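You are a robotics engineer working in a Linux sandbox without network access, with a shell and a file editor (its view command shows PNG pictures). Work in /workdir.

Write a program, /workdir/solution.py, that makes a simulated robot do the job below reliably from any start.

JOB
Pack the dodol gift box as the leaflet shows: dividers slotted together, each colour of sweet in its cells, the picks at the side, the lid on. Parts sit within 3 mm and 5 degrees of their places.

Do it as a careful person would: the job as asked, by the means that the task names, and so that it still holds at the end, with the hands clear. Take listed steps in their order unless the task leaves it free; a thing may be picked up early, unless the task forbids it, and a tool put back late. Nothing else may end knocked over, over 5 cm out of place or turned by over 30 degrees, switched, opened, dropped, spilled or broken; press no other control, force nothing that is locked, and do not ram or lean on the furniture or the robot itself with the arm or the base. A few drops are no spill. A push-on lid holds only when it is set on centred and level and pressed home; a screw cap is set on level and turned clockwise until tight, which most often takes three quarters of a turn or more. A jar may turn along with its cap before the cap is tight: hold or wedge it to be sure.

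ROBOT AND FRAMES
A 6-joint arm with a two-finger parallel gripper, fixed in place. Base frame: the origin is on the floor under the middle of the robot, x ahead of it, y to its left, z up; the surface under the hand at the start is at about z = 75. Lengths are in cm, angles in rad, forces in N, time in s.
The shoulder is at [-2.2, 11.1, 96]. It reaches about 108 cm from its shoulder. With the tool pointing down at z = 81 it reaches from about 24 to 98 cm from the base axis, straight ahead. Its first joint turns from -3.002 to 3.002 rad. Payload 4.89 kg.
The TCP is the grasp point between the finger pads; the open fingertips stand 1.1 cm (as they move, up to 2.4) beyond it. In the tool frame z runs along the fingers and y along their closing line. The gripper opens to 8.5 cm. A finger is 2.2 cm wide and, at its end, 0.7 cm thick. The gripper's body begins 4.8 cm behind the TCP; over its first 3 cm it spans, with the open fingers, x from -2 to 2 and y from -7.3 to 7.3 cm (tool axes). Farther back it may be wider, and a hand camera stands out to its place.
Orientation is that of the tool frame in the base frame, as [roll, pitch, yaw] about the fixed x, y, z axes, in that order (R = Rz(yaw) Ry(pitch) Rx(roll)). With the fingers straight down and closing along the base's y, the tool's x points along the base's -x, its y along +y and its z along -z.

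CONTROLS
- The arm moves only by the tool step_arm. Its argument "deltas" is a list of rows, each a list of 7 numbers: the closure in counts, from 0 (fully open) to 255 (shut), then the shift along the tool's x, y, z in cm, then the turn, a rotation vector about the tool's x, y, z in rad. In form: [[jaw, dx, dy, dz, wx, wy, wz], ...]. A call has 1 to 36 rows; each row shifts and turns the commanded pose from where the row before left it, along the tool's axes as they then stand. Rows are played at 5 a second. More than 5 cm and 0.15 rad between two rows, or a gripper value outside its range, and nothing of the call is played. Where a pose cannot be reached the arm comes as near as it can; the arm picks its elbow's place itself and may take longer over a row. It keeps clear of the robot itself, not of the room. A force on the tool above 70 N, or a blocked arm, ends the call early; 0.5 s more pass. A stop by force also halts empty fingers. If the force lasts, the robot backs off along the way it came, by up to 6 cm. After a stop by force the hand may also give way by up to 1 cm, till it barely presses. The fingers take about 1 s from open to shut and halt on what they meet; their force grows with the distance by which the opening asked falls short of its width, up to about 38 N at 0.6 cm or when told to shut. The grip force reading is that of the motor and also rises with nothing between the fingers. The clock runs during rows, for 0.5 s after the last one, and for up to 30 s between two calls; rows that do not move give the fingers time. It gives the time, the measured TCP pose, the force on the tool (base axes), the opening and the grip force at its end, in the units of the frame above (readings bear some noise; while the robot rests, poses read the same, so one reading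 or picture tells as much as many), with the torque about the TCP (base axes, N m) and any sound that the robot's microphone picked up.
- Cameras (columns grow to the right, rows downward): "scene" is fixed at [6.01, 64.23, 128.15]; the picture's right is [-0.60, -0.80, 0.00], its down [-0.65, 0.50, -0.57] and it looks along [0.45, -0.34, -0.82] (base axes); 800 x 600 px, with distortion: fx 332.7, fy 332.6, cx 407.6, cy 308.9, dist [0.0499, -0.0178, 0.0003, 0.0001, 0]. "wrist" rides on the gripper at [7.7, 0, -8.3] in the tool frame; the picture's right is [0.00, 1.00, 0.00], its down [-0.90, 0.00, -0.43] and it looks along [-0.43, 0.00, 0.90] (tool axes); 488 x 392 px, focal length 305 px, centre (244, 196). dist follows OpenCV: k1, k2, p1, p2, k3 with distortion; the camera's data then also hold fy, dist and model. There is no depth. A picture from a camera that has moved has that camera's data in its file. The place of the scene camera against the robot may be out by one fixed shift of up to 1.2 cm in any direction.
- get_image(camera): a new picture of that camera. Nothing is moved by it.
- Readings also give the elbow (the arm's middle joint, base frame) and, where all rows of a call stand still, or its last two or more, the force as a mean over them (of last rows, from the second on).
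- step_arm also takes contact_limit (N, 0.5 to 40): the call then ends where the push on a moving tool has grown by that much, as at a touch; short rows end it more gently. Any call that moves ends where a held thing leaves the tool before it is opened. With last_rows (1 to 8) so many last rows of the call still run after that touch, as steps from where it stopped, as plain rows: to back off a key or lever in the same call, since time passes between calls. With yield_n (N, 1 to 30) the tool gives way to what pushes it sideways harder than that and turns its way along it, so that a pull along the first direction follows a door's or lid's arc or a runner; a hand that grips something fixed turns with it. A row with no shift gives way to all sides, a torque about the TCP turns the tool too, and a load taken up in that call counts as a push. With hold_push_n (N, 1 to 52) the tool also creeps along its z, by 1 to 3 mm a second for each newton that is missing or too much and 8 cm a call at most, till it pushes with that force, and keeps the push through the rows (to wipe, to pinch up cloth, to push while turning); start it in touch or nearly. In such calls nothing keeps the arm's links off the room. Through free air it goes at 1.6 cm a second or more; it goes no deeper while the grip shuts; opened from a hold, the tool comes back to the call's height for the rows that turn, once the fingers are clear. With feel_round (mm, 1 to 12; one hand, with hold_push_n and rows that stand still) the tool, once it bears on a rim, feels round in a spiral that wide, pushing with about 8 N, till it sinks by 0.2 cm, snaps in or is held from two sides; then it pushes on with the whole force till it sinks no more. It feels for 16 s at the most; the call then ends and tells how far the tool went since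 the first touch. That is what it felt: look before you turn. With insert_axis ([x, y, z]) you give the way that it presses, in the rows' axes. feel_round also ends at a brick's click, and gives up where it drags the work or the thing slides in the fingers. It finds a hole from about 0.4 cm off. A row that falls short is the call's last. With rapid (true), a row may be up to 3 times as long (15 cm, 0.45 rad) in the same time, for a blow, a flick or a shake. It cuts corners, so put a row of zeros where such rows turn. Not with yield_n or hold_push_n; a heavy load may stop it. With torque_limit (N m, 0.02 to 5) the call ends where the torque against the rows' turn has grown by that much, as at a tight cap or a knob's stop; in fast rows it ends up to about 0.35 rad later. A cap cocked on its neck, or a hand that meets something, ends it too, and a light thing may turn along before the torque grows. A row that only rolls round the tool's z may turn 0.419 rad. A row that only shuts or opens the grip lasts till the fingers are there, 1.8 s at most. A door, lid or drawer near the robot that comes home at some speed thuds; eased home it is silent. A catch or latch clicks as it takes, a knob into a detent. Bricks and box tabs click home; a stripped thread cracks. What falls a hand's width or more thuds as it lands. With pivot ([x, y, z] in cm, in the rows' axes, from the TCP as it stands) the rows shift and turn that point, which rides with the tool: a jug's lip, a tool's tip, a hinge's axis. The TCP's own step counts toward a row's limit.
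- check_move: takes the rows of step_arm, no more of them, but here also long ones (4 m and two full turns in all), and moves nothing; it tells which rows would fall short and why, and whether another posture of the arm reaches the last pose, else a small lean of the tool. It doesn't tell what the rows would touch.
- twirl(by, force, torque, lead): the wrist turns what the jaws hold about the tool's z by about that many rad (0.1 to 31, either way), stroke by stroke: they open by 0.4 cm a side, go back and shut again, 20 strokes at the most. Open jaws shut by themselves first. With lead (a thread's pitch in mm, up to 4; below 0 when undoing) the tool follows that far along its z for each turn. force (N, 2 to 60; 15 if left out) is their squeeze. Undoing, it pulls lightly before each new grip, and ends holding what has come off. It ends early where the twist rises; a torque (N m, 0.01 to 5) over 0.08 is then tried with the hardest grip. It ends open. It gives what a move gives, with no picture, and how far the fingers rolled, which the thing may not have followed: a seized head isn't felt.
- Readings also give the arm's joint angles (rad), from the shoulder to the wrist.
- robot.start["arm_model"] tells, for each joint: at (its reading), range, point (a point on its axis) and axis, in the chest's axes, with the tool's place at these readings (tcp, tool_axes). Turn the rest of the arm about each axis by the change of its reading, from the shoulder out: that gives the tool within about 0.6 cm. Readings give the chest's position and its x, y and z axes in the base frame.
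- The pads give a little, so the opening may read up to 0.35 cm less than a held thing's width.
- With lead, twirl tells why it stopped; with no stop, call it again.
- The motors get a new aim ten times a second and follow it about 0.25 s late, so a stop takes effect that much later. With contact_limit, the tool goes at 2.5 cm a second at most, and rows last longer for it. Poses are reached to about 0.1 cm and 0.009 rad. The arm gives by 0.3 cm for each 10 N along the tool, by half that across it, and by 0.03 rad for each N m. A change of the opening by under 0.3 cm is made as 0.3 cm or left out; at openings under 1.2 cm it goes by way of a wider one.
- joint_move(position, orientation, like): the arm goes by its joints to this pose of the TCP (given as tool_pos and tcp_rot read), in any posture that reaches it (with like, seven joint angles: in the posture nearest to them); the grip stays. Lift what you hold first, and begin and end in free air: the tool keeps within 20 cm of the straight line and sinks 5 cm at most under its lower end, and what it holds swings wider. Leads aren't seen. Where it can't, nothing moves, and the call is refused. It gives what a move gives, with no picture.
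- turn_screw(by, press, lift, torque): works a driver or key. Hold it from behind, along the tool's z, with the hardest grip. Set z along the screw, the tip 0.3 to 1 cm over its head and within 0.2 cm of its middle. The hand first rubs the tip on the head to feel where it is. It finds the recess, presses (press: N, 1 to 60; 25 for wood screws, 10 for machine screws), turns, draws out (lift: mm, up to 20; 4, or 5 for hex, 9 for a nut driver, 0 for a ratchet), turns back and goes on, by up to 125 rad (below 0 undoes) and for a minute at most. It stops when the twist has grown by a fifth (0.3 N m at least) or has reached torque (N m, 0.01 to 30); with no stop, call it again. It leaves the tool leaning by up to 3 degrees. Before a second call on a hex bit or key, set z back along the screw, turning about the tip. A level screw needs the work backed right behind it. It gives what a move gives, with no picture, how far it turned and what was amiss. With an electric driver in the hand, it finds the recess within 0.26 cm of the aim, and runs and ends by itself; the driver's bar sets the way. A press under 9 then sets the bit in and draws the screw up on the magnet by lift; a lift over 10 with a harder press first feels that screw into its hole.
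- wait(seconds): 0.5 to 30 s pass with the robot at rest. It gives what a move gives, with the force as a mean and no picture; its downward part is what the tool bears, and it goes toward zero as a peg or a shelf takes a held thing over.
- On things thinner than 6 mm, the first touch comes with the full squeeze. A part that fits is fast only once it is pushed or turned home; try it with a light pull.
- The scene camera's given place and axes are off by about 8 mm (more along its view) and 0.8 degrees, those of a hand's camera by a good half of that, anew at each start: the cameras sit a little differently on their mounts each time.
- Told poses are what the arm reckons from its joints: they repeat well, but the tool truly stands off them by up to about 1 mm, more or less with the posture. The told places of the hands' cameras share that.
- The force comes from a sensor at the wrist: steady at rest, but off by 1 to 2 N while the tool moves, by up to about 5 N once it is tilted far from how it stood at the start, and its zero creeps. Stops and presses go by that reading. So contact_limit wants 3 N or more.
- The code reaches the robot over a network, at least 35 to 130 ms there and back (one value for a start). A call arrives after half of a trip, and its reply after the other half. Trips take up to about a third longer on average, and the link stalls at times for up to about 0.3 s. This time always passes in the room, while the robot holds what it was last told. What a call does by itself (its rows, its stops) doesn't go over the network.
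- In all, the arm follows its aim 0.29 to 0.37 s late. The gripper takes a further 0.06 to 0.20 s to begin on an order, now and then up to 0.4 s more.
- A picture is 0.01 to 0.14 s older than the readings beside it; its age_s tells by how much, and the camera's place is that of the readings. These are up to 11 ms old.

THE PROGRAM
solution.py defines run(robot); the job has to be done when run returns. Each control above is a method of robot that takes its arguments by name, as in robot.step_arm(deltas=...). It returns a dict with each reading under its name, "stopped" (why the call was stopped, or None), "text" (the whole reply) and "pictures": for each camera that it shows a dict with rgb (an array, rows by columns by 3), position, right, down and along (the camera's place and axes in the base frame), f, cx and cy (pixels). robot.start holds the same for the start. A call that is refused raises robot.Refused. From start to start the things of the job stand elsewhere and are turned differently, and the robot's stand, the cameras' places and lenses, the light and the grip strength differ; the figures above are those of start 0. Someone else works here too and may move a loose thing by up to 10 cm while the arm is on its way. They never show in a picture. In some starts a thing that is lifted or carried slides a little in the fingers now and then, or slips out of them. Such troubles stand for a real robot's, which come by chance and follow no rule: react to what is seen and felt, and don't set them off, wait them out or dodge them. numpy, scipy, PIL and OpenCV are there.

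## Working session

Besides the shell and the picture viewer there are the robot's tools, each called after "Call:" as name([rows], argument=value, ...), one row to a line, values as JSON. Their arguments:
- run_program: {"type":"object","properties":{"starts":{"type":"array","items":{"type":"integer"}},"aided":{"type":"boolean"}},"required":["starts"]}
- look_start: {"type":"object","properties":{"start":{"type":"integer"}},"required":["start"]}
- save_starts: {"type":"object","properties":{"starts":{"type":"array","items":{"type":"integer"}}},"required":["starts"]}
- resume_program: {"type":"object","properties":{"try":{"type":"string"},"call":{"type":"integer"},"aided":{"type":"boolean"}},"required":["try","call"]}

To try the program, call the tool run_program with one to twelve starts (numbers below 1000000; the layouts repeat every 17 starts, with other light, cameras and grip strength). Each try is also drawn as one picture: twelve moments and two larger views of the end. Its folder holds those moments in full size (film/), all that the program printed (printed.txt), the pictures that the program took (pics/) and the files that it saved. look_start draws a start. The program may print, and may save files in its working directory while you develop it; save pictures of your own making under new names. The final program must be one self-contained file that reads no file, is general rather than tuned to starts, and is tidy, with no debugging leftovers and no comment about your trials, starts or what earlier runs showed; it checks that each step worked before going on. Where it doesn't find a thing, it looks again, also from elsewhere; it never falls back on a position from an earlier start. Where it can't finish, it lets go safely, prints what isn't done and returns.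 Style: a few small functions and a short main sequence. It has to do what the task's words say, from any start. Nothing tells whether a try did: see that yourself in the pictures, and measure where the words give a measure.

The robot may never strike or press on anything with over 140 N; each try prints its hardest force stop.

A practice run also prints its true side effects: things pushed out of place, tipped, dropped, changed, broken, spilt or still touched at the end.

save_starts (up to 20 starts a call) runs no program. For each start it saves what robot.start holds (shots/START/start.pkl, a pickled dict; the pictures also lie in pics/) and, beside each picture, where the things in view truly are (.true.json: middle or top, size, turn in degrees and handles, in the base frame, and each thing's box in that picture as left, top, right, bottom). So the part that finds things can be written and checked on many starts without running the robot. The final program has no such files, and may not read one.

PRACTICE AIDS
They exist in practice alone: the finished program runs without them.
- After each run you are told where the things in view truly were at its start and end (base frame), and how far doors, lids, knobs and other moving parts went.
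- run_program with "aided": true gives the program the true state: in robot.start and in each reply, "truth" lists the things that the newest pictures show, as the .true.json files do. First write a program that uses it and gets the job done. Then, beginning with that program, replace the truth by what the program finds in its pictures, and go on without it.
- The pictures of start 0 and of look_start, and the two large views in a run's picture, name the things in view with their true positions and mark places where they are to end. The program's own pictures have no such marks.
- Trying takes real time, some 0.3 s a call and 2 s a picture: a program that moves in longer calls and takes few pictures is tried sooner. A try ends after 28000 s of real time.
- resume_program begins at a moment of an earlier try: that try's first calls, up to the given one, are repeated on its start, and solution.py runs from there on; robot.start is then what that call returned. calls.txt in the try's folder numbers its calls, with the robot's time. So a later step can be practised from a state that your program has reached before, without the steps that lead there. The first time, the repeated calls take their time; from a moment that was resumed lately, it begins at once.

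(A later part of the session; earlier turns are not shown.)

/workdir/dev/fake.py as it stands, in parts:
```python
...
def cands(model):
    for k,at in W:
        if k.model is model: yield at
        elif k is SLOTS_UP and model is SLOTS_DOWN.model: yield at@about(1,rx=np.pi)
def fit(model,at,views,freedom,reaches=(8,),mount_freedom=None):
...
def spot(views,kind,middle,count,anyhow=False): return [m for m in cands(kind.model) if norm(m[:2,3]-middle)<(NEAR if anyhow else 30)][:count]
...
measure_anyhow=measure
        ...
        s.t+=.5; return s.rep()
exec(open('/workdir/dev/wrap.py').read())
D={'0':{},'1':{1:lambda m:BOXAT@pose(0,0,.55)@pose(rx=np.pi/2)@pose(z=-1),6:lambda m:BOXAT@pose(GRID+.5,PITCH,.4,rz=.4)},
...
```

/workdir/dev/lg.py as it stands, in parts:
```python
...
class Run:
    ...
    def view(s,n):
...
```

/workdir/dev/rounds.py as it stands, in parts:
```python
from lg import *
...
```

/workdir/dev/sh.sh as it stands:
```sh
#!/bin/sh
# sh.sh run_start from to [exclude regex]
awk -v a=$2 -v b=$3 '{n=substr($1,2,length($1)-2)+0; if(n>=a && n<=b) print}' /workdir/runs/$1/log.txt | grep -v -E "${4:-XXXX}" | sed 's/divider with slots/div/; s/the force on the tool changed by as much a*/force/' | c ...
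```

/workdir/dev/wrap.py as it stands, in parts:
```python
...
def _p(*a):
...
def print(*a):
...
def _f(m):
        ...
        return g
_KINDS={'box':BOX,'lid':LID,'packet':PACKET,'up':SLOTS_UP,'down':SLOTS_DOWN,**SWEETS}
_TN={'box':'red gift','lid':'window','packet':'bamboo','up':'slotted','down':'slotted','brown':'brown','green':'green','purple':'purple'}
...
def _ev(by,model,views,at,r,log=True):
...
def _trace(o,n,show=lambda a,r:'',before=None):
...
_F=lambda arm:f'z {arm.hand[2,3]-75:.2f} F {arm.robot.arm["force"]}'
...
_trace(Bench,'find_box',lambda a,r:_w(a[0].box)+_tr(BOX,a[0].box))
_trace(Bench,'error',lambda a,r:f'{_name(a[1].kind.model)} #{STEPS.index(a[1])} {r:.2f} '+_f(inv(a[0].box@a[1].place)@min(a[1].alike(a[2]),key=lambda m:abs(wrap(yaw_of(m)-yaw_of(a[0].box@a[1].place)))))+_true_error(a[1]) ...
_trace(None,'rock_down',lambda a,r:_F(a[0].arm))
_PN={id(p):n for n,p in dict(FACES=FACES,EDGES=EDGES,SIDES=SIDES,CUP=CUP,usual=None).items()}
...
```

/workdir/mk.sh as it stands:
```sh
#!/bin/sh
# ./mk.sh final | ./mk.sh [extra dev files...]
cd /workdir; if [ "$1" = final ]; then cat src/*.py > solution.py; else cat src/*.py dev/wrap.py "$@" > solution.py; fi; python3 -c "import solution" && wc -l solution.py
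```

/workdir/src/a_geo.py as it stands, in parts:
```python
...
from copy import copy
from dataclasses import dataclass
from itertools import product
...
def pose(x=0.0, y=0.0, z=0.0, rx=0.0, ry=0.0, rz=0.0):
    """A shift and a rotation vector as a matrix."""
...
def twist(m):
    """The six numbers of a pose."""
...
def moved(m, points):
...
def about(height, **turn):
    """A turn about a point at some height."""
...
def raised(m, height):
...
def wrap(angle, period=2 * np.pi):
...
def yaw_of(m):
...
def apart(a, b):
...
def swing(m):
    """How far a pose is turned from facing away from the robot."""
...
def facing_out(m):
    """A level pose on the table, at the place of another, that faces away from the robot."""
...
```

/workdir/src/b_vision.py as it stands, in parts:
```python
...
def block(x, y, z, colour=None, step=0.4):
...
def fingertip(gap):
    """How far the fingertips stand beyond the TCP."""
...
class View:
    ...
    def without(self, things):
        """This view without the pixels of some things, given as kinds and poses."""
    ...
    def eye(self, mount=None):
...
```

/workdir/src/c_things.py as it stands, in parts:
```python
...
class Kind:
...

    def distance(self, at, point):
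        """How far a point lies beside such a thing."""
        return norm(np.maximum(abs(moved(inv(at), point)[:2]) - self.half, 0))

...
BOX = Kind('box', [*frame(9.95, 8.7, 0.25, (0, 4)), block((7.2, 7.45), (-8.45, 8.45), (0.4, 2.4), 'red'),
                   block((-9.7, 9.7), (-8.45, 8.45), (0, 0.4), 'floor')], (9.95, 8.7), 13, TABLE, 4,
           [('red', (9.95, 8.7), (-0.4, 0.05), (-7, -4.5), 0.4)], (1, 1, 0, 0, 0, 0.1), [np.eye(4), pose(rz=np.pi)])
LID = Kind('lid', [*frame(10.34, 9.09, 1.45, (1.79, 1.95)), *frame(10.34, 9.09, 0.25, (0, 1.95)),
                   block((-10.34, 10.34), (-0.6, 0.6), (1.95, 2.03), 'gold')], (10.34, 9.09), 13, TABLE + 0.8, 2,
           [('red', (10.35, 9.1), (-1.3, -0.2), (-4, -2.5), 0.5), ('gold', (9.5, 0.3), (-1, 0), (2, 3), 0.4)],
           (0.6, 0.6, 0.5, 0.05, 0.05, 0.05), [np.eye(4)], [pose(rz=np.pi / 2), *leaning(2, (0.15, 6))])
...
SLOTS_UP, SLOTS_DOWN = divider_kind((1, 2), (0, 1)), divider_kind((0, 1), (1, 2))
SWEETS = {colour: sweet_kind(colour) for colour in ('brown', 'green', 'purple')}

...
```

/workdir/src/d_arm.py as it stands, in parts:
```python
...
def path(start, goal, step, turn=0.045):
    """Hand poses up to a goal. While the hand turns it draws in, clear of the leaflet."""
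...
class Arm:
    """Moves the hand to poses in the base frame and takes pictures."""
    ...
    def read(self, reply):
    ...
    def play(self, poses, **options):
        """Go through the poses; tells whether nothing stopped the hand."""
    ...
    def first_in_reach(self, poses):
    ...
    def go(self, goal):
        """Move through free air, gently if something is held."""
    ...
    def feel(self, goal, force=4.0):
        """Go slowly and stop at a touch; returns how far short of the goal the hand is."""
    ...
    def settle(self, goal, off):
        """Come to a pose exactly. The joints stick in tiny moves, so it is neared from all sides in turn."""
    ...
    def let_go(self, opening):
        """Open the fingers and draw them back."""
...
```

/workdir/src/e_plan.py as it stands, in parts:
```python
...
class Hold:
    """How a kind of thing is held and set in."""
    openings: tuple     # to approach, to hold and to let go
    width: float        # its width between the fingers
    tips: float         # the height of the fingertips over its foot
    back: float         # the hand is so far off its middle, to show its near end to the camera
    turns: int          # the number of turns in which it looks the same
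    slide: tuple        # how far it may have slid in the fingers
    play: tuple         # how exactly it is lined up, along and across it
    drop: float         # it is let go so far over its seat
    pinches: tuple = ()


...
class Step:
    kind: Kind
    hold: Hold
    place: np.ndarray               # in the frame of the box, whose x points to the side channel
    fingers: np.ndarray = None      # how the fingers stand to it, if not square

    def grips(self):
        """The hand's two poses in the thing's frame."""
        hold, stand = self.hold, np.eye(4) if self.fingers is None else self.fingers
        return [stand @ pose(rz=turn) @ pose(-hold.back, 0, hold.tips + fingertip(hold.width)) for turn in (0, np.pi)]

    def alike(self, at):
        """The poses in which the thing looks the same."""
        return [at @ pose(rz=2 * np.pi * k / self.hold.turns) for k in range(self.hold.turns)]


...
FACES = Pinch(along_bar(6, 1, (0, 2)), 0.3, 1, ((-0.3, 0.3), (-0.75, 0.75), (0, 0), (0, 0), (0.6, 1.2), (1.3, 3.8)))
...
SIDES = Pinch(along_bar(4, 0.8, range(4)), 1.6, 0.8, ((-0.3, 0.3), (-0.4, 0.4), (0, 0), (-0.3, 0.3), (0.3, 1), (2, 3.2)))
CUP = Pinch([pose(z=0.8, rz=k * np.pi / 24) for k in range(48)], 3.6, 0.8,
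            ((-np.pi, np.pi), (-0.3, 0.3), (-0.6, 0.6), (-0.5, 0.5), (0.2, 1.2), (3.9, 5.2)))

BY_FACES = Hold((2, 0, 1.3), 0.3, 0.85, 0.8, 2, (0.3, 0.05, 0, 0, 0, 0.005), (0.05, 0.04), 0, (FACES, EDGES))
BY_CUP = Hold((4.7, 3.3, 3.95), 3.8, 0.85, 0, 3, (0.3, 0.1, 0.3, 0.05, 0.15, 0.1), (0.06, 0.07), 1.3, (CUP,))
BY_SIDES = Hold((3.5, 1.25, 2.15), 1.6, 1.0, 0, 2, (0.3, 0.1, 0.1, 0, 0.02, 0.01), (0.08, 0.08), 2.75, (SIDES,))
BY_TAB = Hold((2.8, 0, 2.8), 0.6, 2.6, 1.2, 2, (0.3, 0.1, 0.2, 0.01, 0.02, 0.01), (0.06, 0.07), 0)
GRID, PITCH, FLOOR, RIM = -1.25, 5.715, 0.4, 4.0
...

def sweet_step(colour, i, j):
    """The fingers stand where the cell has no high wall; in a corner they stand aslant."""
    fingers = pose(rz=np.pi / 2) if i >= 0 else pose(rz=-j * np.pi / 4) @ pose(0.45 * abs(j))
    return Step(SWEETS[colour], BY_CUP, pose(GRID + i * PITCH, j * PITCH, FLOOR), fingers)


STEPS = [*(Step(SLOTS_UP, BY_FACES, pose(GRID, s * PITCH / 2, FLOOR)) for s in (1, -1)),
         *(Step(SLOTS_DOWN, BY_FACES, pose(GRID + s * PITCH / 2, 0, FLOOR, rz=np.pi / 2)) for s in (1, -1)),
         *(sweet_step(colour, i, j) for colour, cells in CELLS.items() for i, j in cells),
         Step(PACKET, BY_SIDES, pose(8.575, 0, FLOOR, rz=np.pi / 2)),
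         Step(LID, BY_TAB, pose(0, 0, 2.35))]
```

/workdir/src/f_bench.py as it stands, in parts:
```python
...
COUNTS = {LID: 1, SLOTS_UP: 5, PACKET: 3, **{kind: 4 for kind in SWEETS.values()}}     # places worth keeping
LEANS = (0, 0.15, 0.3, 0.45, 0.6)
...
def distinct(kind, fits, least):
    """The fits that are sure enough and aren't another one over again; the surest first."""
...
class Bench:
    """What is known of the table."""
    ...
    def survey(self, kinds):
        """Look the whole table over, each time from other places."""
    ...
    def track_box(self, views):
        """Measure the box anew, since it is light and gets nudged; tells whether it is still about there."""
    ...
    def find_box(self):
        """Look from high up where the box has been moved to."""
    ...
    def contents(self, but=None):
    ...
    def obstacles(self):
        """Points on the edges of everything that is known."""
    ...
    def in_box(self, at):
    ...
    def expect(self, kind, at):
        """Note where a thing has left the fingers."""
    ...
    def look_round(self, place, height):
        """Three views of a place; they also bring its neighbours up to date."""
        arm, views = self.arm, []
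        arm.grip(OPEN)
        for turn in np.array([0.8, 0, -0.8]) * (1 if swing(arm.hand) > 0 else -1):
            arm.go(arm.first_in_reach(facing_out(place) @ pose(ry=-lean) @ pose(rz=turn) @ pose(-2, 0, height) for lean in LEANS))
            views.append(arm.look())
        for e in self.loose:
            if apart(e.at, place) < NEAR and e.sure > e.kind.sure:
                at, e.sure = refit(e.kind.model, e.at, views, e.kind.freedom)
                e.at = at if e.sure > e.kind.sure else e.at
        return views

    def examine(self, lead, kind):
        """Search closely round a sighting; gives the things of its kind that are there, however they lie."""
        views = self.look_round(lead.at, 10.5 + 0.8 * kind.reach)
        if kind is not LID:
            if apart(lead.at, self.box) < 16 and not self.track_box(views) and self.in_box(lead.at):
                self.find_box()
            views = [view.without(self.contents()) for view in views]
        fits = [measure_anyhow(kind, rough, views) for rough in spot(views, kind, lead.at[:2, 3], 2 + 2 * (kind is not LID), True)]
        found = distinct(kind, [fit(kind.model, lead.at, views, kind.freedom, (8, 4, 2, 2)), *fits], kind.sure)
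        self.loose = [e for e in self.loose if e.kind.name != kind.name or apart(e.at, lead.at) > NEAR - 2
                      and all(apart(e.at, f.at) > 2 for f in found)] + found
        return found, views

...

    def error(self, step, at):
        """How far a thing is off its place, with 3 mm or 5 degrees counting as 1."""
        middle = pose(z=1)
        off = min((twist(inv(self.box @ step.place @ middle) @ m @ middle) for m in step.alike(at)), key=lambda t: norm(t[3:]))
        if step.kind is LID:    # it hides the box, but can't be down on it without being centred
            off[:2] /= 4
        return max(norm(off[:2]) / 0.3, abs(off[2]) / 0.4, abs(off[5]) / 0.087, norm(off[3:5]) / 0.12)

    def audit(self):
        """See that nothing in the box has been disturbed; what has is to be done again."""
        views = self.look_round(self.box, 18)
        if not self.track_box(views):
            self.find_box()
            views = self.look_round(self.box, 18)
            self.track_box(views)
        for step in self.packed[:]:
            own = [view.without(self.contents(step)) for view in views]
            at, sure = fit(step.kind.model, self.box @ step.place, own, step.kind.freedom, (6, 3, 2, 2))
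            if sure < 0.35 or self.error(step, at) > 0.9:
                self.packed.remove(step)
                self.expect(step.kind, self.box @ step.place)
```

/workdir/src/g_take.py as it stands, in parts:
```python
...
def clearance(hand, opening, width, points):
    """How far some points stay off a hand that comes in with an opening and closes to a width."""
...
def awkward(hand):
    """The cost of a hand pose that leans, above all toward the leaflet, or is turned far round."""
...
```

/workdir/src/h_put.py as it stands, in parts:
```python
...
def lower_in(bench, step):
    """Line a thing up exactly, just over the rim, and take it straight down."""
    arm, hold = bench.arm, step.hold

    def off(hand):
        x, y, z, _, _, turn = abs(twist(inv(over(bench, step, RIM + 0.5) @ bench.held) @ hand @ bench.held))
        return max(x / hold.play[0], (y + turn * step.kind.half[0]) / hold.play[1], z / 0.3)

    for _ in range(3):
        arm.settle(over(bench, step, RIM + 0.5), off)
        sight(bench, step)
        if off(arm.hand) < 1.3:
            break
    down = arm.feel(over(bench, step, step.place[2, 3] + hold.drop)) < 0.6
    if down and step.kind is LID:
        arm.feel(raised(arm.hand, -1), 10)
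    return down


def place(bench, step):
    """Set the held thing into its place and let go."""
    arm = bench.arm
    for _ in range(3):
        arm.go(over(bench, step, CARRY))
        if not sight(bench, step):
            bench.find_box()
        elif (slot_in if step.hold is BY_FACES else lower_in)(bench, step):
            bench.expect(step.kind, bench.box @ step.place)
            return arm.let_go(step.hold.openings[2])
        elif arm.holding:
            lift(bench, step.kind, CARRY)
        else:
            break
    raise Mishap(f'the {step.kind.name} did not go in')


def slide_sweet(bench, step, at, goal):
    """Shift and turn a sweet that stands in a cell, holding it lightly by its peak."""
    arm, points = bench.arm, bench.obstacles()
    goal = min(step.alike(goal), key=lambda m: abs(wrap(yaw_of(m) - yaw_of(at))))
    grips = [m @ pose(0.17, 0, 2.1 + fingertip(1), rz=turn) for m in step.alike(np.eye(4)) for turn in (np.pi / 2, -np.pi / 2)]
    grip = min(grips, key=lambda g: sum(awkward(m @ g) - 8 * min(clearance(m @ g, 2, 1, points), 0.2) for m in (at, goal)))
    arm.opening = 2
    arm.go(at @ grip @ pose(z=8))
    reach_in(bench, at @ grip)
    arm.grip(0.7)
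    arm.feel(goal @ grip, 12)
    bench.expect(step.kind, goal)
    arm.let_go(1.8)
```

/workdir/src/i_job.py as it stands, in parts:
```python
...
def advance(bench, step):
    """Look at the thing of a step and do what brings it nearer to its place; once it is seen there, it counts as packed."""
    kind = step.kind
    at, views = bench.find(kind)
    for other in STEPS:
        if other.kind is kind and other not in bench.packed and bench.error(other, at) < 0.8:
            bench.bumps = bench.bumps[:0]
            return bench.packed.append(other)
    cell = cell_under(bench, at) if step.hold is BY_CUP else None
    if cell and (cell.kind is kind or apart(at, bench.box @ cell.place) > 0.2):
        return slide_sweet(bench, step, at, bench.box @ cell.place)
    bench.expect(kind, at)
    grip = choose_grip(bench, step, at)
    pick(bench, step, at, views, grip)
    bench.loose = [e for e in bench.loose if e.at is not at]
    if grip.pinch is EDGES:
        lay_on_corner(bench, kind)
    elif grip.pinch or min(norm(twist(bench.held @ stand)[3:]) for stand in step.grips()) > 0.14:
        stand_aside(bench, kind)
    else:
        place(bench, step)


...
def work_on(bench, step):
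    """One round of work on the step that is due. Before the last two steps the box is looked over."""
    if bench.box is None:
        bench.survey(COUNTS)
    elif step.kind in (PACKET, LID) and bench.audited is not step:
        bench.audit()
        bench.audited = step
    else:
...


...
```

```bash
cd /workdir && python3 - <<'E'
def sub(p,a,b):
    s=open(p).read(); assert a in s,(p,a); open(p,'w').write(s.replace(a,b))
def between(p,a,b,new):
    s=open(p).read(); i=s.index(a); j=s.index(b,i) if b else len(s); open(p,'w').write(s[:i]+new+s[j:])
sub('src/c_things.py',"SWEETS = {","""TOP_EDGE = replace(SLOTS_UP, model=[block((-8.35, 8.35), (-0.15, 0.15), (1.99, 2), 'gold', 0.2)],     # the rest is in shadow
                   freedom=(0.3, 0.3, 0.4, 0, 0.03, 0.03), guesses=[np.eye(4)])
SWEETS = {""")
sub('src/a_geo.py',"import dataclass","import dataclass, replace")
between('src/f_bench.py','    def error(self',None,'''    def error(self, step, at):
        """How far a thing is off its place, with 3 mm or 5 degrees counting as 1."""
        middle = pose(z=1.5)
        off = min((twist(inv(self.box @ step.place @ middle) @ m @ middle) for m in step.alike(at)), key=lambda t: norm(t[3:]))
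        if step.kind is LID:    # it hides the box, but can't be down on it without being centred
            off[:2] /= 4
        return max(norm(off[:2]) / 0.3, abs(off[2]) / 0.45, abs(off[5]) / 0.087, norm(off[3:5]) / 0.12)

    def shows(self, step, views, margin=0.75):
        """Whether the views show the thing of a step in its place."""
        kind = TOP_EDGE if step.hold is BY_FACES else step.kind
        others = [] if kind is LID else self.contents(step)
        at, sure = measure(kind, self.box @ step.place, [view.without(others) for view in views], 6)
        return sure > kind.sure - 0.1 and self.error(step, at) < margin

    def check(self, steps, margin=0.75):
        """Look at things that should be in their places: those that are count as packed, the others are to be searched for."""
        for _ in range(2):
            place = self.box @ steps[0].place if len(steps) == 1 else self.box
            views = self.look_round(place, max(step.kind.distant for step in steps))
            if LID in (step.kind for step in steps) or self.track_box(views):
                break
            self.find_box()
        for step in steps:
            self.packed = [other for other in self.packed if other is not step]
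            if self.shows(step, views, margin):
                self.packed.append(step)
            else:
                self.expect(step.kind, self.box @ step.place)
''')
sub('src/f_bench.py',"10.5 + 0.8 * kind.reach","kind.distant")
sub('src/f_bench.py',"""        for turn in np.array([0.8, 0, -0.8]) * (1 if swing(arm.hand) > 0 else -1):
            arm.go(arm.first_in_reach(facing_out(place) @ pose(ry=-lean) @ pose(rz=turn) @ pose(-2, 0, height) for lean in LEANS))
""","""        side = 0.8 if swing(arm.hand) > 0 else -0.8
        for turn, back in ((side, 1.5), (0, 5), (-side, 1.5)):
            arm.go(arm.first_in_reach(facing_out(place) @ pose(ry=-lean) @ pose(rz=turn) @ pose(-back, 0, height) for lean in LEANS))
""")
sub('src/f_bench.py',"""            if apart(lead.at, self.box) < 16 and not self.track_box(views) and self.in_box(lead.at):
                self.find_box()
            views = [view.without(self.contents()) for view in views]
        fits = [measure_anyhow(kind, rough, views) for rough in spot(views, kind, lead.at[:2, 3], 2 + 2 * (kind is not LID), True)]
        found = distinct(kind, [fit(kind.model, lead.at, views, kind.freedom, (8, 4, 2, 2)), *fits], kind.sure)
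""","""            if apart(lead.at, self.box) < 16 and not self.track_box(views) and self.in_box(lead.at):
                self.find_box()
            views = [view.without(self.contents()) for view in views]
        fits = [measure_anyhow(kind, rough, views) for rough in spot(views, kind, lead.at[:2, 3], 2 + 2 * (kind is not LID), True)]
        found = distinct(kind, [fit(kind.model, lead.at, views, kind.freedom, (8, 4, 2, 2)), *fits], kind.sure)
""")
sub('src/c_things.py','''    def distance(self, at, point):''','''    @property
    def distant(self):
        """The height of the hand from which such a thing is looked at."""
        return 10.5 + 0.8 * self.reach

    def distance(self, at, point):''')
between('src/h_put.py','def slide_sweet',None,'''def slide_sweet(bench, step, at, goal):
    """Shift and turn a sweet that stands in a cell: the fingers are set astride its peak and bear on it lightly."""
    arm, points = bench.arm, bench.obstacles()
    goal = min(step.alike(goal), key=lambda m: abs(wrap(yaw_of(m) - yaw_of(at))))
    grips = [m @ pose(0.2, 0, 1.97 + fingertip(1.2), rz=turn) for m in step.alike(np.eye(4)) for turn in (np.pi / 2, -np.pi / 2)]
    grip = min(grips, key=lambda g: sum(awkward(m @ g) - 8 * min(clearance(m @ g, 1.2, 1.2, points), 0.2) for m in (at, goal)))
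    near = at @ grip @ pose(z=1)
    arm.opening = 1.2
    arm.go(near @ pose(z=4))
    arm.settle(near, lambda m: norm((inv(near) @ m)[:2, 3]) / 0.05)
    arm.feel(at @ grip)
    end = raised(goal @ grip, arm.hand[2, 3] - (goal @ grip)[2, 3])
    arm.play([*[arm.hand] * 6, *path(arm.hand, end, 0.1, 0.05), end, end], hold_push_n=3)
    bench.expect(step.kind, goal)
    arm.let_go(1.2)


''')
sub('src/h_put.py',"""            bench.expect(step.kind, bench.box @ step.place)
            return arm.let_go(step.hold.openings[2])""","""            bench.held = None
            arm.let_go(step.hold.openings[2])
            return bench.check([step])""")
sub('src/h_put.py',"step.place[2, 3] + hold.drop","step.place[2, 3] + step.drop")
sub('src/e_plan.py',"    drop: float         # it is let go so far over its seat\n","")
sub('src/e_plan.py',"    fingers: np.ndarray = None ","    drop: float = 0.0               # it is let go so far over its seat\n    fingers: np.ndarray = None ")
sub('src/e_plan.py',"(0.05, 0.04), 0, (FACES","(0.05, 0.04), (FACES")
sub('src/e_plan.py',"(0.06, 0.07), 1.3, (CUP","(0.06, 0.07), (CUP")
sub('src/e_plan.py',"(0.08, 0.08), 2.75, (SIDES","(0.08, 0.08), (SIDES")
sub('src/e_plan.py',"(0.06, 0.07), 0)","(0.06, 0.07))")
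sub('src/e_plan.py',"pose(8.575, 0, FLOOR, rz=np.pi / 2))","pose(8.575, 0, FLOOR, rz=np.pi / 2), 2.75)")
between('src/e_plan.py','def sweet_step','STEPS =','''def sweet_step(colour, i, j):
    """The fingertips go down where the cell has no high wall; in a corner they stand aslant and stay over the dividers."""
    fingers = pose(rz=np.pi / 2) if i >= 0 else pose(rz=-j * np.pi / 4) @ pose(0.45 * abs(j))
    return Step(SWEETS[colour], BY_CUP, pose(GRID + i * PITCH, j * PITCH, FLOOR), 1.25 if i < 0 and j else 0.65, fingers)


''')
between('src/i_job.py',"    for other in STEPS:\n        if other.kind is kind and","    cell = cell_under","""    for other in STEPS:
        if other.kind is kind and other not in bench.packed and apart(at, bench.box @ other.place) < 2 and bench.shows(other, views):
            return bench.packed.append(other)
""")
sub('src/i_job.py',"        bench.audit()\n","        bench.check(bench.packed, 0.9)\n")
sub('src/f_bench.py',"        for step in steps:\n            self.packed =","        self.bumps = self.bumps[:0]\n        for step in steps:\n            self.packed =")
sub('dev/wrap.py',"_trace(None,'rock_down'","""_measure=measure
def measure(kind,rough,views,*a):
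    r=_measure(kind,rough,views,*a)
    if _sys._getframe(1).f_code.co_name=='shows': _ev('shows',kind.model,views,rough,r,False); _SURE[0]=r[1]; r[1]<kind.sure and _p('  LOW',f'{r[1]:.2f}',_f(inv(rough)@r[0]))
    return r
_SURE=[0]
_trace(None,'rock_down'""")
sub('dev/wrap.py',"#{STEPS.index(a[1])} {r:.2f} '","#{STEPS.index(a[1])} {r:.2f} sure {_SURE[0]:.2f} '")
sub('dev/wrap.py',"'down':SLOTS_DOWN,**SWEETS}","'down':SLOTS_DOWN,'top':TOP_EDGE,**SWEETS}")
sub('dev/lg.py',"'down':SLOTS_DOWN,","'down':SLOTS_DOWN,'top':TOP_EDGE,")
sub('dev/fake.py',"if k.model is model: yield at","if k.model is model: yield at\n        elif k is SLOTS_UP and model is TOP_EDGE.model: yield at if at[2,2]>0 else at@about(1,rx=np.pi)")
E
cat > dev/x11.py <<'E'
_check=Bench.check; _done=set()
def _check2(b,steps,*a):
    _check(b,steps,*a); s=steps[0]
    if len(steps)==1 and s.hold is BY_CUP and s in b.packed and s not in _done and STEPS.index(s) in (4,5,9,10,12):
        _done.add(s); b.packed.remove(s); r=b.random; w=r.uniform(0,6.3); d=pose(.5*np.cos(w),.5*np.sin(w),rz=r.choice([-.4,-.15,.15,.4]))
        _p('DELIBERATE',_f(d)); slide_sweet(b,s,_EV[-1]['at'],b.box@s.place@d)
Bench.check=_check2
_trace(Arm,'play',lambda a,r:f"push {_F(a[0])}" if _sys._getframe(2).f_code.co_name=='slide_sweet' else '')
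E
export OMP_NUM_THREADS=1; python3 dev/fake.py 1 2>/dev/null; grep -E "MISHAP|Error|File" /tmp/fake/log.txt | head; ./mk.sh dev/x11.py
```

```text
Not done: lid
[39] MISHAP in place a move was stopped
[180] MISHAP in place a move was stopped
1299 solution.py
```

Call:
run_program(starts=[4,7,10,11], aided=true)

```text
start 4: the program ran to its end; ended at 1755 s after 1022 calls; force stops 0; side effects: none; picture: runs/019_start4/film.png
truly, at the start (base frame, cm): red gift box middle [72.7, 26.4, 77.0], turned 27.0 degrees; slotted card divider middle [56.5, 58.7, 76.8], turned -90.0 degrees; slotted card divider middle [60.5, 58.7, 76.8], turned -90.0 degrees; slotted card divider middle [64.5, 58.7, 76.8], turned -90.0 degrees; slotted card divider middle [68.5, 58.7, 76.8], turned -90.0 degrees; brown soursop sweet middle [82.1, 66.1, 77.3], turned 89.0 degrees; brown soursop sweet middle [73.8, 71.7, 77.3], turned 97.0 degrees; brown soursop sweet middle [59.6, 8.8, 77.3], turned -102.0 degrees; green pandan sweet middle [82.4, 57.2, 77.3], turned -87.0 degrees; green pandan sweet middle [74.0, 58.7, 77.3], turned 98.0 degrees; green pandan sweet middle [60.4, -2.6, 77.3], turned -118.0 degrees; purple yam sweet middle [84.0, 46.4, 77.3], turned -111.0 degrees; purple yam sweet middle [73.5, 42.8, 76.5], turned 9.0 degrees; purple yam sweet middle [53.4, -15.7, 77.1], turned -114.0 degrees; bamboo pick packet middle [51.3, -2.4, 76.3], turned 121.0 degrees; window lid middle [78.5, -10.1, 77.8], turned 159.0 degrees
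truly, at the end (base frame, cm): red gift box middle [72.3, 26.2, 77.0], turned 27.0 degrees; slotted card divider middle [70.0, 28.1, 76.4], turned -153.0 degrees; slotted card divider middle [72.6, 23.1, 76.4], turned -153.0 degrees; slotted card divider middle [73.7, 26.9, 76.4], turned 117.0 degrees; slotted card divider middle [68.7, 24.3, 76.4], turned 117.0 degrees; brown soursop sweet middle [78.9, 23.2, 76.9], turned 30.0 degrees; brown soursop sweet middle [71.1, 25.5, 76.9], turned 150.0 degrees; brown soursop sweet middle [63.5, 28.0, 76.9], turned -94.0 degrees; green pandan sweet middle [68.8, 17.8, 76.9], turned -94.0 degrees; green pandan sweet middle [76.3, 28.3, 76.9], turned 30.0 degrees; green pandan sweet middle [68.7, 30.6, 76.9], turned 152.0 degrees; purple yam sweet middle [73.7, 20.4, 76.9], turned 152.0 degrees; purple yam sweet middle [66.3, 23.1, 76.9], turned 27.0 degrees; purple yam sweet middle [73.7, 33.2, 76.9], turned 27.0 degrees; bamboo pick packet middle [80.2, 30.2, 76.2], turned 118.0 degrees; window lid middle [72.4, 26.2, 79.5], turned -153.0 degrees
The box is packed.

start 7: the program ran to its end; ended at 2465 s after 1568 calls; force stops 0; side effects: none; picture: runs/019_start7/film.png
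truly, at the start (base frame, cm): red gift box middle [70.4, 28.9, 77.0], turned -85.0 degrees; slotted card divider middle [56.5, 58.7, 76.8], turned -90.0 degrees; slotted card divider middle [60.5, 58.7, 76.8], turned -90.0 degrees; slotted card divider middle [64.5, 58.7, 76.8], turned -90.0 degrees; slotted card divider middle [68.5, 58.7, 76.8], turned -90.0 degrees; brown soursop sweet middle [83.2, 65.7, 77.3], turned 60.0 degrees; brown soursop sweet middle [76.2, 69.5, 77.3], turned 166.0 degrees; brown soursop sweet middle [59.5, 11.4, 77.3], turned 145.0 degrees; green pandan sweet middle [84.3, 57.7, 77.3], turned -168.0 degrees; green pandan sweet middle [74.0, 58.7, 77.3], turned 98.0 degrees; green pandan sweet middle [59.1, -6.9, 77.3], turned -17.0 degrees; purple yam sweet middle [78.7, 47.2, 77.3], turned -145.0 degrees; purple yam sweet middle [72.4, 44.0, 77.0], turned -74.0 degrees; purple yam sweet middle [61.0, -14.3, 77.3], turned -21.0 degrees; bamboo pick packet middle [47.5, 4.8, 75.8], turned -126.0 degrees; window lid middle [76.3, 0.9, 77.9], turned -94.0 degrees
truly, at the end (base frame, cm): red gift box middle [70.7, 30.1, 77.0], turned -87.0 degrees; slotted card divider middle [73.4, 31.5, 76.4], turned -87.0 degrees; slotted card divider middle [67.8, 31.2, 76.4], turned -87.0 degrees; slotted card divider middle [70.8, 28.5, 76.4], turned -177.0 degrees; slotted card divider middle [70.5, 34.2, 76.4], turned -177.0 degrees; brown soursop sweet middle [65.3, 25.2, 76.9], turned 36.0 degrees; brown soursop sweet middle [70.5, 31.1, 76.9], turned 151.0 degrees; brown soursop sweet middle [76.0, 37.1, 76.9], turned 152.0 degrees; green pandan sweet middle [64.6, 36.5, 76.9], turned 151.0 degrees; green pandan sweet middle [70.9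, 25.6, 76.9], turned 35.0 degrees; green pandan sweet middle [76.5, 31.5, 76.9], turned 34.0 degrees; purple yam sweet middle [64.9, 30.9, 76.9], turned 153.0 degrees; purple yam sweet middle [70.4, 37.0, 76.9], turned -88.0 degrees; purple yam sweet middle [76.6, 25.7, 76.9], turned 33.0 degrees; bamboo pick packet middle [71.2, 21.6, 76.2], turned -178.0 degrees; window lid middle [70.8, 30.2, 79.5], turned -87.0 degrees
The box is packed.

start 10: the program ran to its end; ended at 1751 s after 1012 calls; force stops 0; side effects: none; picture: runs/019_start10/film.png
truly, at the start (base frame, cm): red gift box middle [66.9, 11.8, 77.0], turned 13.0 degrees; slotted card divider middle [51.1, 38.1, 76.8], turned -87.0 degrees; slotted card divider middle [55.1, 38.3, 76.8], turned -87.0 degrees; slotted card divider middle [59.1, 38.4, 76.8], turned -87.0 degrees; slotted card divider middle [63.1, 38.6, 76.8], turned -87.0 degrees; brown soursop sweet middle [76.7, 49.1, 77.3], turned 105.0 degrees; brown soursop sweet middle [67.1, 46.8, 77.3], turned -1.0 degrees; brown soursop sweet middle [57.4, -13.4, 77.3], turned -170.0 degrees; green pandan sweet middle [78.3, 41.3, 77.3], turned -82.0 degrees; green pandan sweet middle [69.0, 37.6, 77.3], turned -157.0 degrees; green pandan sweet middle [41.3, -13.1, 76.5], turned -60.0 degrees; purple yam sweet middle [77.2, 26.9, 77.3], turned 60.0 degrees; purple yam sweet middle [69.0, 30.4, 77.3], turned 148.0 degrees; purple yam sweet middle [43.7, -25.0, 76.5], turned -50.0 degrees; bamboo pick packet middle [56.3, -32.5, 76.6], turned -79.0 degrees; window lid middle [71.0, -22.4, 77.9], turned -92.0 degrees
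truly, at the end (base frame, cm): red gift box middle [67.6, 11.8, 77.0], turned 13.0 degrees; slotted card divider middle [65.7, 14.3, 76.4], turned -167.0 degrees; slotted card divider middle [67.0, 8.7, 76.4], turned -167.0 degrees; slotted card divider middle [69.1, 12.1, 76.4], turned 103.0 degrees; slotted card divider middle [63.6, 10.9, 76.4], turned 103.0 degrees; brown soursop sweet middle [73.1, 7.2, 76.9], turned 14.0 degrees; brown soursop sweet middle [66.3, 11.6, 76.9], turned -108.0 degrees; brown soursop sweet middle [59.4, 15.7, 76.9], turned 135.0 degrees; green pandan sweet middle [62.0, 4.7, 76.9], turned -106.0 degrees; green pandan sweet middle [71.9, 12.7, 76.9], turned 137.0 degrees; green pandan sweet middle [65.2, 17.0, 76.9], turned -110.0 degrees; purple yam sweet middle [67.6, 6.0, 76.9], turned 14.0 degrees; purple yam sweet middle [60.9, 10.3, 76.9], turned 136.0 degrees; purple yam sweet middle [70.6, 18.4, 76.9], turned -109.0 degrees; bamboo pick packet middle [75.9, 13.6, 76.2], turned -77.0 degrees; window lid middle [67.6, 11.8, 79.5], turned 13.0 degrees
The box is packed.

start 11: the program ran to its end; ended at 1444 s after 843 calls; force stops 0; side effects: none; picture: runs/019_start11/film.png
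truly, at the start (base frame, cm): red gift box middle [59.0, 12.2, 77.0], turned 77.0 degrees; slotted card divider middle [46.5, 43.7, 76.8], turned -90.0 degrees; slotted card divider middle [50.5, 43.7, 76.8], turned -90.0 degrees; slotted card divider middle [54.5, 43.7, 76.8], turned -90.0 degrees; slotted card divider middle [58.5, 43.7, 76.8], turned -90.0 degrees; brown soursop sweet middle [66.7, 51.2, 77.3], turned -34.0 degrees; brown soursop sweet middle [64.0, 58.2, 77.0], turned -93.0 degrees; brown soursop sweet middle [51.0, -7.7, 77.3], turned -168.0 degrees; green pandan sweet middle [73.8, 41.6, 77.3], turned -155.0 degrees; green pandan sweet middle [64.0, 43.7, 77.3], turned 98.0 degrees; green pandan sweet middle [38.5, -15.1, 76.5], turned -91.0 degrees; purple yam sweet middle [73.9, 32.4, 77.3], turned -49.0 degrees; purple yam sweet middle [64.7, 28.4, 76.8], turned -123.0 degrees; purple yam sweet middle [47.8, -30.6, 77.0], turned -24.0 degrees; bamboo pick packet middle [38.0, -1.9, 75.8], turned 38.0 degrees; window lid middle [65.0, -16.2, 77.9], turned -90.0 degrees
truly, at the end (base frame, cm): red gift box middle [59.4, 12.0, 77.0], turned 78.0 degrees; slotted card divider middle [56.4, 11.3, 76.4], turned -102.0 degrees; slotted card divider middle [61.9, 10.1, 76.4], turned -102.0 degrees; slotted card divider middle [59.7, 13.5, 76.4], turned 168.0 degrees; slotted card divider middle [58.5, 8.0, 76.4], turned 168.0 degrees; brown soursop sweet middle [66.0, 15.1, 76.9], turned -44.0 degrees; brown soursop sweet middle [59.0, 10.7, 76.9], turned -158.0 degrees; brown soursop sweet middle [52.5, 6.6, 76.9], turned -160.0 degrees; green pandan sweet middle [63.5, 4.2, 76.9], turned 78.0 degrees; green pandan sweet middle [60.3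, 16.6, 76.9], turned 82.0 degrees; green pandan sweet middle [53.6, 12.0, 76.9], turned -44.0 degrees; purple yam sweet middle [64.6, 9.8, 76.9], turned -42.0 degrees; purple yam sweet middle [57.9, 5.2, 76.9], turned 79.0 degrees; purple yam sweet middle [54.7, 17.6, 76.9], turned -41.0 degrees; bamboo pick packet middle [61.2, 20.2, 76.2], turned -12.0 degrees; window lid middle [59.4, 12.0, 79.5], turned 78.0 degrees
The box is packed.
```

```bash
cd /workdir
cat > dev/st.py <<'E'
# release statistics from logs
import sys,re,glob,numpy as np
rows=[]
for d in sorted(glob.glob('/workdir/runs/'+sys.argv[1])):
    prev=None; delib=None
    for l in open(d+'/log.txt'):
        if re.match(r'\[\d+\] (place|slide_sweet)',l): prev=l.split()[1]
        if 'DELIBERATE' in l: delib=[float(x) for x in re.findall(r'-?\d+\.\d+',l)]
        m=re.match(r'\[(\d+)\] error (\w+) #(\d+) ([\d.]+) sure ([\d.]+) \((.*)\)(<true (.*)>)?',l)
        if m:
            v=[float(x) for x in m[6].replace('|','').split()]; t=[float(x) for x in re.findall(r'-?\d+\.?\d*',m[8])] if m[8] else [np.nan]*5
            rows.append((d[-8:],int(m[1]),prev or 'again',m[2],int(m[3]),float(m[4]),float(m[5]),v,t,delib)); prev=None; delib=None
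def show(name,R):
    if not R: return
    V=np.array([r[7] for r in R]); T=np.array([r[8] for r in R]); E=np.array([r[5] for r in R]); S=np.array([r[6] for r in R])
    print(f'{name:16} n {len(R):3} rms xy {np.sqrt((V[:,0]**2).mean()):.2f} {np.sqrt((V[:,1]**2).mean()):.2f} z {np.sqrt((V[:,2]**2).mean()):.2f} yaw {np.sqrt((V[:,5]**2).mean()):.1f} | meas-true yaw {np.sqrt(np.nanmean((V[:,5]-T[:,3])**2)):.1f} | >.75: {(E>.75).sum()} max {E.max():.2f} | sure min {S.min():.2f} med {np.median(S):.2f}')
sw=lambda r:4<=r[4]<=12
show('divider',[r for r in rows if r[4]<4 and r[2]=='place'])
show('sweet low',[r for r in rows if sw(r) and r[2]=='place' and r[4] not in(4,9)])
show('sweet corner',[r for r in rows if r[2]=='place' and r[4] in(4,9)])
show('slid',[r for r in rows if r[2]=='slide_sweet' and not r[9]])
show('packet',[r for r in rows if r[4]==13 and r[2]=='place'])
show('lid',[r for r in rows if r[4]==14 and r[2]=='place'])
for n,f in(('div',lambda r:r[4]<4),('sweet',sw),('packet',lambda r:r[4]==13)): show('again '+n,[r for r in rows if f(r) and r[2]=='again' and r[5]<.9])
if len(sys.argv)>2:
    for r in rows:
        if r[2]=='slide_sweet' or r[4]>=13 and r[2]=='place': print(r[0][-2:],r[1],r[4],r[5],r[7][:2],r[7][5],'want',r[9] and (r[9][0],r[9][1],r[9][5]))
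E
python3 dev/st.py '019_*' 1 | cut -c1-150 | head -48; grep -c slide_sweet runs/019_*/log.txt; grep -E "MISHAP|LOW" runs/019_*/log.txt | cut -c9-120 | head
```

```text
divider          n  16 rms xy 0.04 0.04 z 0.05 yaw 0.1 | meas-true yaw 0.1 | >.75: 0 max 0.41 | sure min 0.76 med 0.82
sweet low        n  28 rms xy 0.08 0.07 z 0.03 yaw 2.4 | meas-true yaw 0.9 | >.75: 2 max 1.12 | sure min 0.58 med 0.72
sweet corner     n   8 rms xy 0.10 0.06 z 0.02 yaw 3.4 | meas-true yaw 0.9 | >.75: 3 max 0.96 | sure min 0.58 med 0.71
slid             n  40 rms xy 0.18 0.18 z 0.03 yaw 2.4 | meas-true yaw 0.9 | >.75: 21 max 1.48 | sure min 0.57 med 0.70
packet           n   4 rms xy 0.06 0.18 z 0.05 yaw 0.4 | meas-true yaw 0.6 | >.75: 1 max 0.81 | sure min 0.93 med 0.96
lid              n   4 rms xy 0.04 0.07 z 0.05 yaw 0.1 | meas-true yaw 0.1 | >.75: 0 max 0.16 | sure min 0.85 med 0.88
again div        n  32 rms xy 0.03 0.03 z 0.05 yaw 0.1 | meas-true yaw 0.2 | >.75: 0 max 0.31 | sure min 0.80 med 0.86
again sweet      n  75 rms xy 0.13 0.08 z 0.05 yaw 2.2 | meas-true yaw 0.9 | >.75: 11 max 0.89 | sure min 0.54 med 0.70
again packet     n   6 rms xy 0.06 0.17 z 0.03 yaw 0.4 | meas-true yaw 0.7 | >.75: 2 max 0.82 | sure min 0.94 med 0.96
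10 254 4 0.98 [-0.12, -0.26] 4.5 want None
10 270 4 1.44 [-0.19, -0.36] 3.5 want None
10 287 4 1.23 [-0.12, -0.34] 1.8 want None
10 303 4 0.33 [-0.07, -0.05] 1.5 want None
10 365 5 0.43 [-0.01, 0.13] -0.7 want (0.2, 0.46, 22.9)
10 567 9 1.11 [-0.13, -0.28] -2.3 want None
10 583 9 1.04 [-0.17, -0.23] -1.3 want None
10 602 9 1.28 [-0.21, -0.29] -1.3 want None
10 618 9 1.17 [-0.15, -0.28] -0.8 want None
10 634 9 1.06 [-0.17, -0.26] -1.3 want None
10 650 9 1.32 [-0.19, -0.35] -1.1 want None
10 670 9 1.41 [-0.24, -0.32] 0.2 want None
10 686 9 0.97 [-0.11, -0.26] 0.3 want None
10 702 9 1.48 [-0.19, -0.39] -0.2 want None
10 719 9 0.23 [-0.0, 0.02] 0.4 want None
10 780 10 1.5 [0.07, -0.43] -4.8 want (0.45, -0.21, 22.9)
10 796 10 0.43 [-0.02, 0.08] -2.2 want None
10 891 12 1.32 [0.14, -0.39] 1.7 want (0.49, -0.1, 22.9)
10 909 12 0.2 [-0.07, -0.01] 0.7 want None
10 962 13 0.45 [-0.12, 0.1] 0.1 want None
10 1011 14 0.1 [0.0, -0.0] 0.1 want None
11 247 4 1.1 [0.11, -0.38] 1.1 want (0.43, -0.25, -22.9)
11 263 4 0.85 [0.28, -0.14] 2.4 want None
11 279 4 0.71 [0.25, -0.05] 1.5 want None
11 333 5 0.63 [-0.07, 0.13] 3.1 want (0.09, 0.49, -22.9)
11 469 8 0.68 [0.21, 0.02] 2.8 want None
11 523 9 1.48 [-0.3, 0.33] -3.5 want (-0.42, 0.28, -8.6)
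11 539 9 0.78 [0.25, 0.06] -1.1 want None
11 560 9 0.64 [0.14, 0.1] -1.6 want None
11 613 10 1.03 [-0.32, -0.04] 0.1 want (-0.45, -0.21, 8.6)
11 629 10 0.48 [0.12, 0.02] 0.5 want None
11 726 12 2.14 [0.63, 0.22] 1.9 want (0.44, 0.24, 8.6)
11 742 12 0.74 [0.22, 0.15] 1.0 want None
11 789 13 0.29 [-0.03, 0.09] 0.1 want None
11 842 14 0.16 [0.02, -0.03] 0.1 want None
t4 247 4 1.13 [-0.23, 0.23] -2.3 want (-0.35, 0.36, 22.9)
t4 265 4 0.91 [-0.23, -0.11] -1.6 want None
t4 281 4 0.4 [-0.05, -0.08] -1.1 want None
t4 397 5 2.83 [-0.42, 0.73] 3.3 want (-0.19, 0.46, -22.9)
runs/019_start10/log.txt:19
runs/019_start11/log.txt:12
runs/019_start4/log.txt:12
runs/019_start7/log.txt:13
_start4/log.txt:[959] MISHAP in pick the fingers missed the packet of picks
_start7/log.txt:[986] MISHAP in place the lid did not go in
_start7/log.txt:[1048] MISHAP in place the lid did not go in
_start7/log.txt:[1125] MISHAP in place the lid did not go in
_start7/log.txt:[1204] MISHAP in place the lid did not go in
_start7/log.txt:[1281] MISHAP in place the lid did not go in
_start7/log.txt:[1347] MISHAP in place the lid did not go in
_start7/log.txt:[1423] MISHAP in place the lid did not go in
_start7/log.txt:[1507] MISHAP in place the lid did not go in
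```

```bash
cd /workdir && export OMP_NUM_THREADS=1
cat > dev/t22.py <<'E'
from rounds import *
import collections
out=collections.defaultdict(list); E=[]
for d in sorted(glob.glob('/workdir/runs/'+sys.argv[1])):
    R=Run(os.path.basename(d)); last=None
    for e in R.ev:
        if e['by']=='in_hand' and e['name'] in SWEETS: last=e
        if e['by']=='track_box' and last is not None and e['n']==last['n']: box=e['at']
        if e['by'] in('examine','shows') and last is not None and e['name']==last['name']:
            def tr(ev):
                c=moved(ev['at'],np.array([0,0,1.5])); T=[q for k in ev['views'] for q in R.V[k]['truth'] or [] if q['name'].startswith(ev['name'])]
                if not T: return None
                q=min(T,key=lambda q:norm(c-q['centre'])); return np.radians(q['yaw']),moved(inv(box),np.array(q['centre']))[:2]
            a,b=tr(last),tr(e)
            if a and b and BOX.distance(box,e['at'][:3,3])<.1:
                cell=tuple(np.round((b[1]-(GRID,0))/PITCH).astype(int).tolist()); w=lambda x:np.degrees(wrap(x,2*np.pi/3))
                out[cell].append(f"{w(a[0]-yaw_of(box)):+.0f}>{w(b[0]-a[0]):+.0f}"); E.append((w(a[0]-yaw_of(last['at'])),w(b[0]-a[0])))
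            last=None
for c,v in out.items(): print(c,' '.join(v))
print('rms in-hand error, release turn',np.sqrt((np.array(E)**2).mean(0)))
E
python3 dev/t22.py '01[89]_*'; sh dev/sh.sh 019_start7 950 990 "fit" | cut -c1-150 | head -16
```

```text
(-1, 1) +1>-1 -0>+3 -0>+5 +1>+2 -1>-2 +1>-3
(0, 0) -2>+0 -1>-3 -1>-2 +1>+3 +1>+3 -2>-2
(1, -1) -1>+4 -0>+1 +1>+0 +0>-2 +3>+0 -1>+4
(0, 1) +0>-3 -1>-1 -1>-2 +1>-3 +1>+4 -1>+2
(1, 0) -2>+0 +1>+0 +1>+3 +4>+1 +3>+0 -2>+3
(-1, -1) +2>+3 -2>-2 +0>-4 -0>+0 +1>-2 +0>-4
(1, 1) -1>+4 -1>-2 +0>-2 +1>+0 -1>+3
(-1, 0) +2>-4 +1>+1 +1>+0 +1>+0 -0>+0
(0, -1) +1>-1 +2>+0 +0>-2 +1>+2 +2>-2
rms in-hand error, release turn [1.353 2.417]
[952] grip 0.00 gap 0.59 30.0N
[954] pick held (1.00 0.08 -5.15 | -0.2 -0.6 -179.9)
[954] place 
[963]   STOP stopped in row 4: force t 1584.2 [70.78, 28.34, 84.11] F [0.5, 0.0, 0.4] T [0.0, 0.06, 0.02] gap 0.59
[963] feel short 1.62 z 9.11 F [0.5, 0.0, 0.4]
[970]   STOP stopped in row 4: force t 1591.9 [70.8, 28.35, 84.07] F [-0.5, 0.1, 0.0] T [0.0, -0.06, 0.01] gap 0.59
[970] feel short 1.58 z 9.07 F [-0.5, 0.1, 0.0]
[985]   STOP stopped in row 5: force t 1608.5 [70.79, 28.31, 84.09] F [0.5, -0.2, -0.3] T [-0.02, 0.02, 0.01] gap 0.59
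[985] feel short 1.55 z 9.09 F [0.5, -0.2, -0.3]
[986] MISHAP in place the lid did not go in
[986] PRINT Trying again: the lid did not go in.
[986] recover 
[987] stand_aside 
```

```bash
cd /workdir && grep -h -A4 "slide_sweet" runs/019_start10/log.txt | grep -E "feel|push" | head -8 | cut -c1-100; grep -h -A4 "slide_sweet" runs/019_start11/log.txt | grep -E "feel|push" | head -4 | cut -c1-100; grep -hE "grip|feel|PYR|TRIAL" runs/017_start10/log.txt | tail -12 | cut -c1-130
```

```text
[242] play push z 4.98 F [0.1, -2.1, 3.2]
[257] feel short 0.27 z 5.02 F [0.5, -1.4, 0.6]
[258] play push z 4.98 F [-0.3, -2.7, 3.2]
[275] play push z 5.02 F [-0.4, -2.5, 2.9]
[290] feel short 0.28 z 5.02 F [0.6, -1.0, 0.0]
[291] play push z 4.99 F [0.1, -3.1, 3.0]
[352] feel short 0.27 z 5.02 F [0.4, -2.1, 0.3]
[353] play push z 4.91 F [-0.3, -2.3, 3.0]
[234] feel short 0.26 z 5.02 F [0.1, -0.1, 0.8]
[235] play push z 4.94 F [-0.2, -0.1, 2.9]
[250] feel short 0.27 z 5.09 F [0.2, 0.1, -0.2]
[251] play push z 5.02 F [0.9, -0.6, 3.4]
[67] feel short 0.07 z 4.11 F [-0.3, -0.8, -0.1]
[68] grip 255 gap 0.51 39.0N t 139.7 [41.57, -13.15, 80.06]
[79] feel short 0.06 z 4.88 F [0.0, -0.9, 0.1]
[80] grip 222 1.44 12.2
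[92] feel short 0.11 z 4.78 F [0.0, -1.4, 0.4]
[93] grip 255 gap 0.0 32.4N t 180.5 [78.29, 41.37, 81.07]
[104] feel short 0.07 z 4.28 F [-0.3, -0.8, 0.3]
[105] grip 255 gap 0.0 32.5N t 201.7 [43.99, -25.04, 80.27]
[116] feel short 0.12 z 5.14 F [-0.2, -1.4, 0.1]
[117] grip 222 1.25 3.7
[129] feel short 0.07 z 4.74 F [-0.5, -1.0, 2.9]
[130] grip 255 gap 0.35 37.7N t 242.4 [77.39, 26.81, 80.94]
```

```bash
cd /workdir && cat > dev/x12.py <<'E'
def _run(robot):
    arm=Arm(robot); b=Bench(arm); b.survey(COUNTS); s=STEPS[5]; s.drop=0.1
    while not _EV or _EV[-1]['by']!='shows': advance(b,s)
    seat=lambda:b.box@s.place
    def meas(prev):
        V=b.look_round(prev,13); b.track_box(V); at,_=_measure(s.kind,prev,V,6)
        return min(s.alike(at),key=lambda m:abs(wrap(yaw_of(m)-yaw_of(prev))))
    def level(m): return pose(*m[:2,3],75.4,rz=yaw_of(m))
    def handy(m): return min((m,m@pose(rz=np.pi)),key=lambda h:abs(swing(h)))
    def down(h,op):
        arm.opening=op; arm.go(h@pose(z=5)); n=h@pose(z=1.5); arm.settle(n,lambda m:norm((inv(n)@m)[:2,3])/.04); return arm.feel(h)
    at=level(meas(seat()))
    for h in (1.35,1.5,1.6,1.7):
        g=handy(at@pose(z=h+fingertip(3.7),rz=np.pi/2)); down(g,4.3); z=arm.hand[2,3]-75.4-fingertip(3.7); arm.grip(3.3); _p('TRIAL cup',f'{z:.2f}',arm.gap,robot.arm['grasp_force'],robot.arm['force']); arm.let_go(4.3)
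        if h>1.55: at=level(meas(at))
    for h,d in ((1.8,0),(1.8,30),(2.1,0),(2.1,30)):
        g=handy(at@pose(z=h+2.42,rz=np.pi/2+np.radians(d))); down(g,2.7); z=arm.hand[2,3]-75.4-2.42; out=[]
        for op in (1.9,1.55,1.2):
            arm.grip(op); out.append((arm.gap,robot.arm['grasp_force'],robot.arm['force'][2]))
            if arm.gap>op+.06 and robot.arm['grasp_force']>3: break
        arm.let_go(2.4); new=level(meas(at)); _p('TRIAL pyr',f'{z:.2f}',d,out,_f(inv(at)@new)); at=new
    for h,op,turn,amp,n in ((1.8,2.1,10,.55,1),(1.8,2.1,-10,.55,3),(2.1,1.7,10,.5,1),(2.1,1.7,-10,.5,3),(2.1,1.7,20,.5,3)):
        c=at@pose(rz=np.radians(turn)); g=inv(c)@handy(c@pose(z=h+2.42,rz=np.pi/2)); down(c@pose(.1)@g,op)
        P=[]; cur=arm.hand
        for x in [-amp,amp]*n+[0.1]:
            nx=c@pose(x)@g; P+=[*path(cur,nx,.2),nx]; cur=nx
        arm.play(P,contact_limit=5); arm.let_go(op); new=level(meas(at)); _p('TRIAL stroke',h,op,turn,amp,n,_f(inv(c)@new)); at=new
E
./mk.sh dev/x12.py
```

```text
1318 solution.py
```

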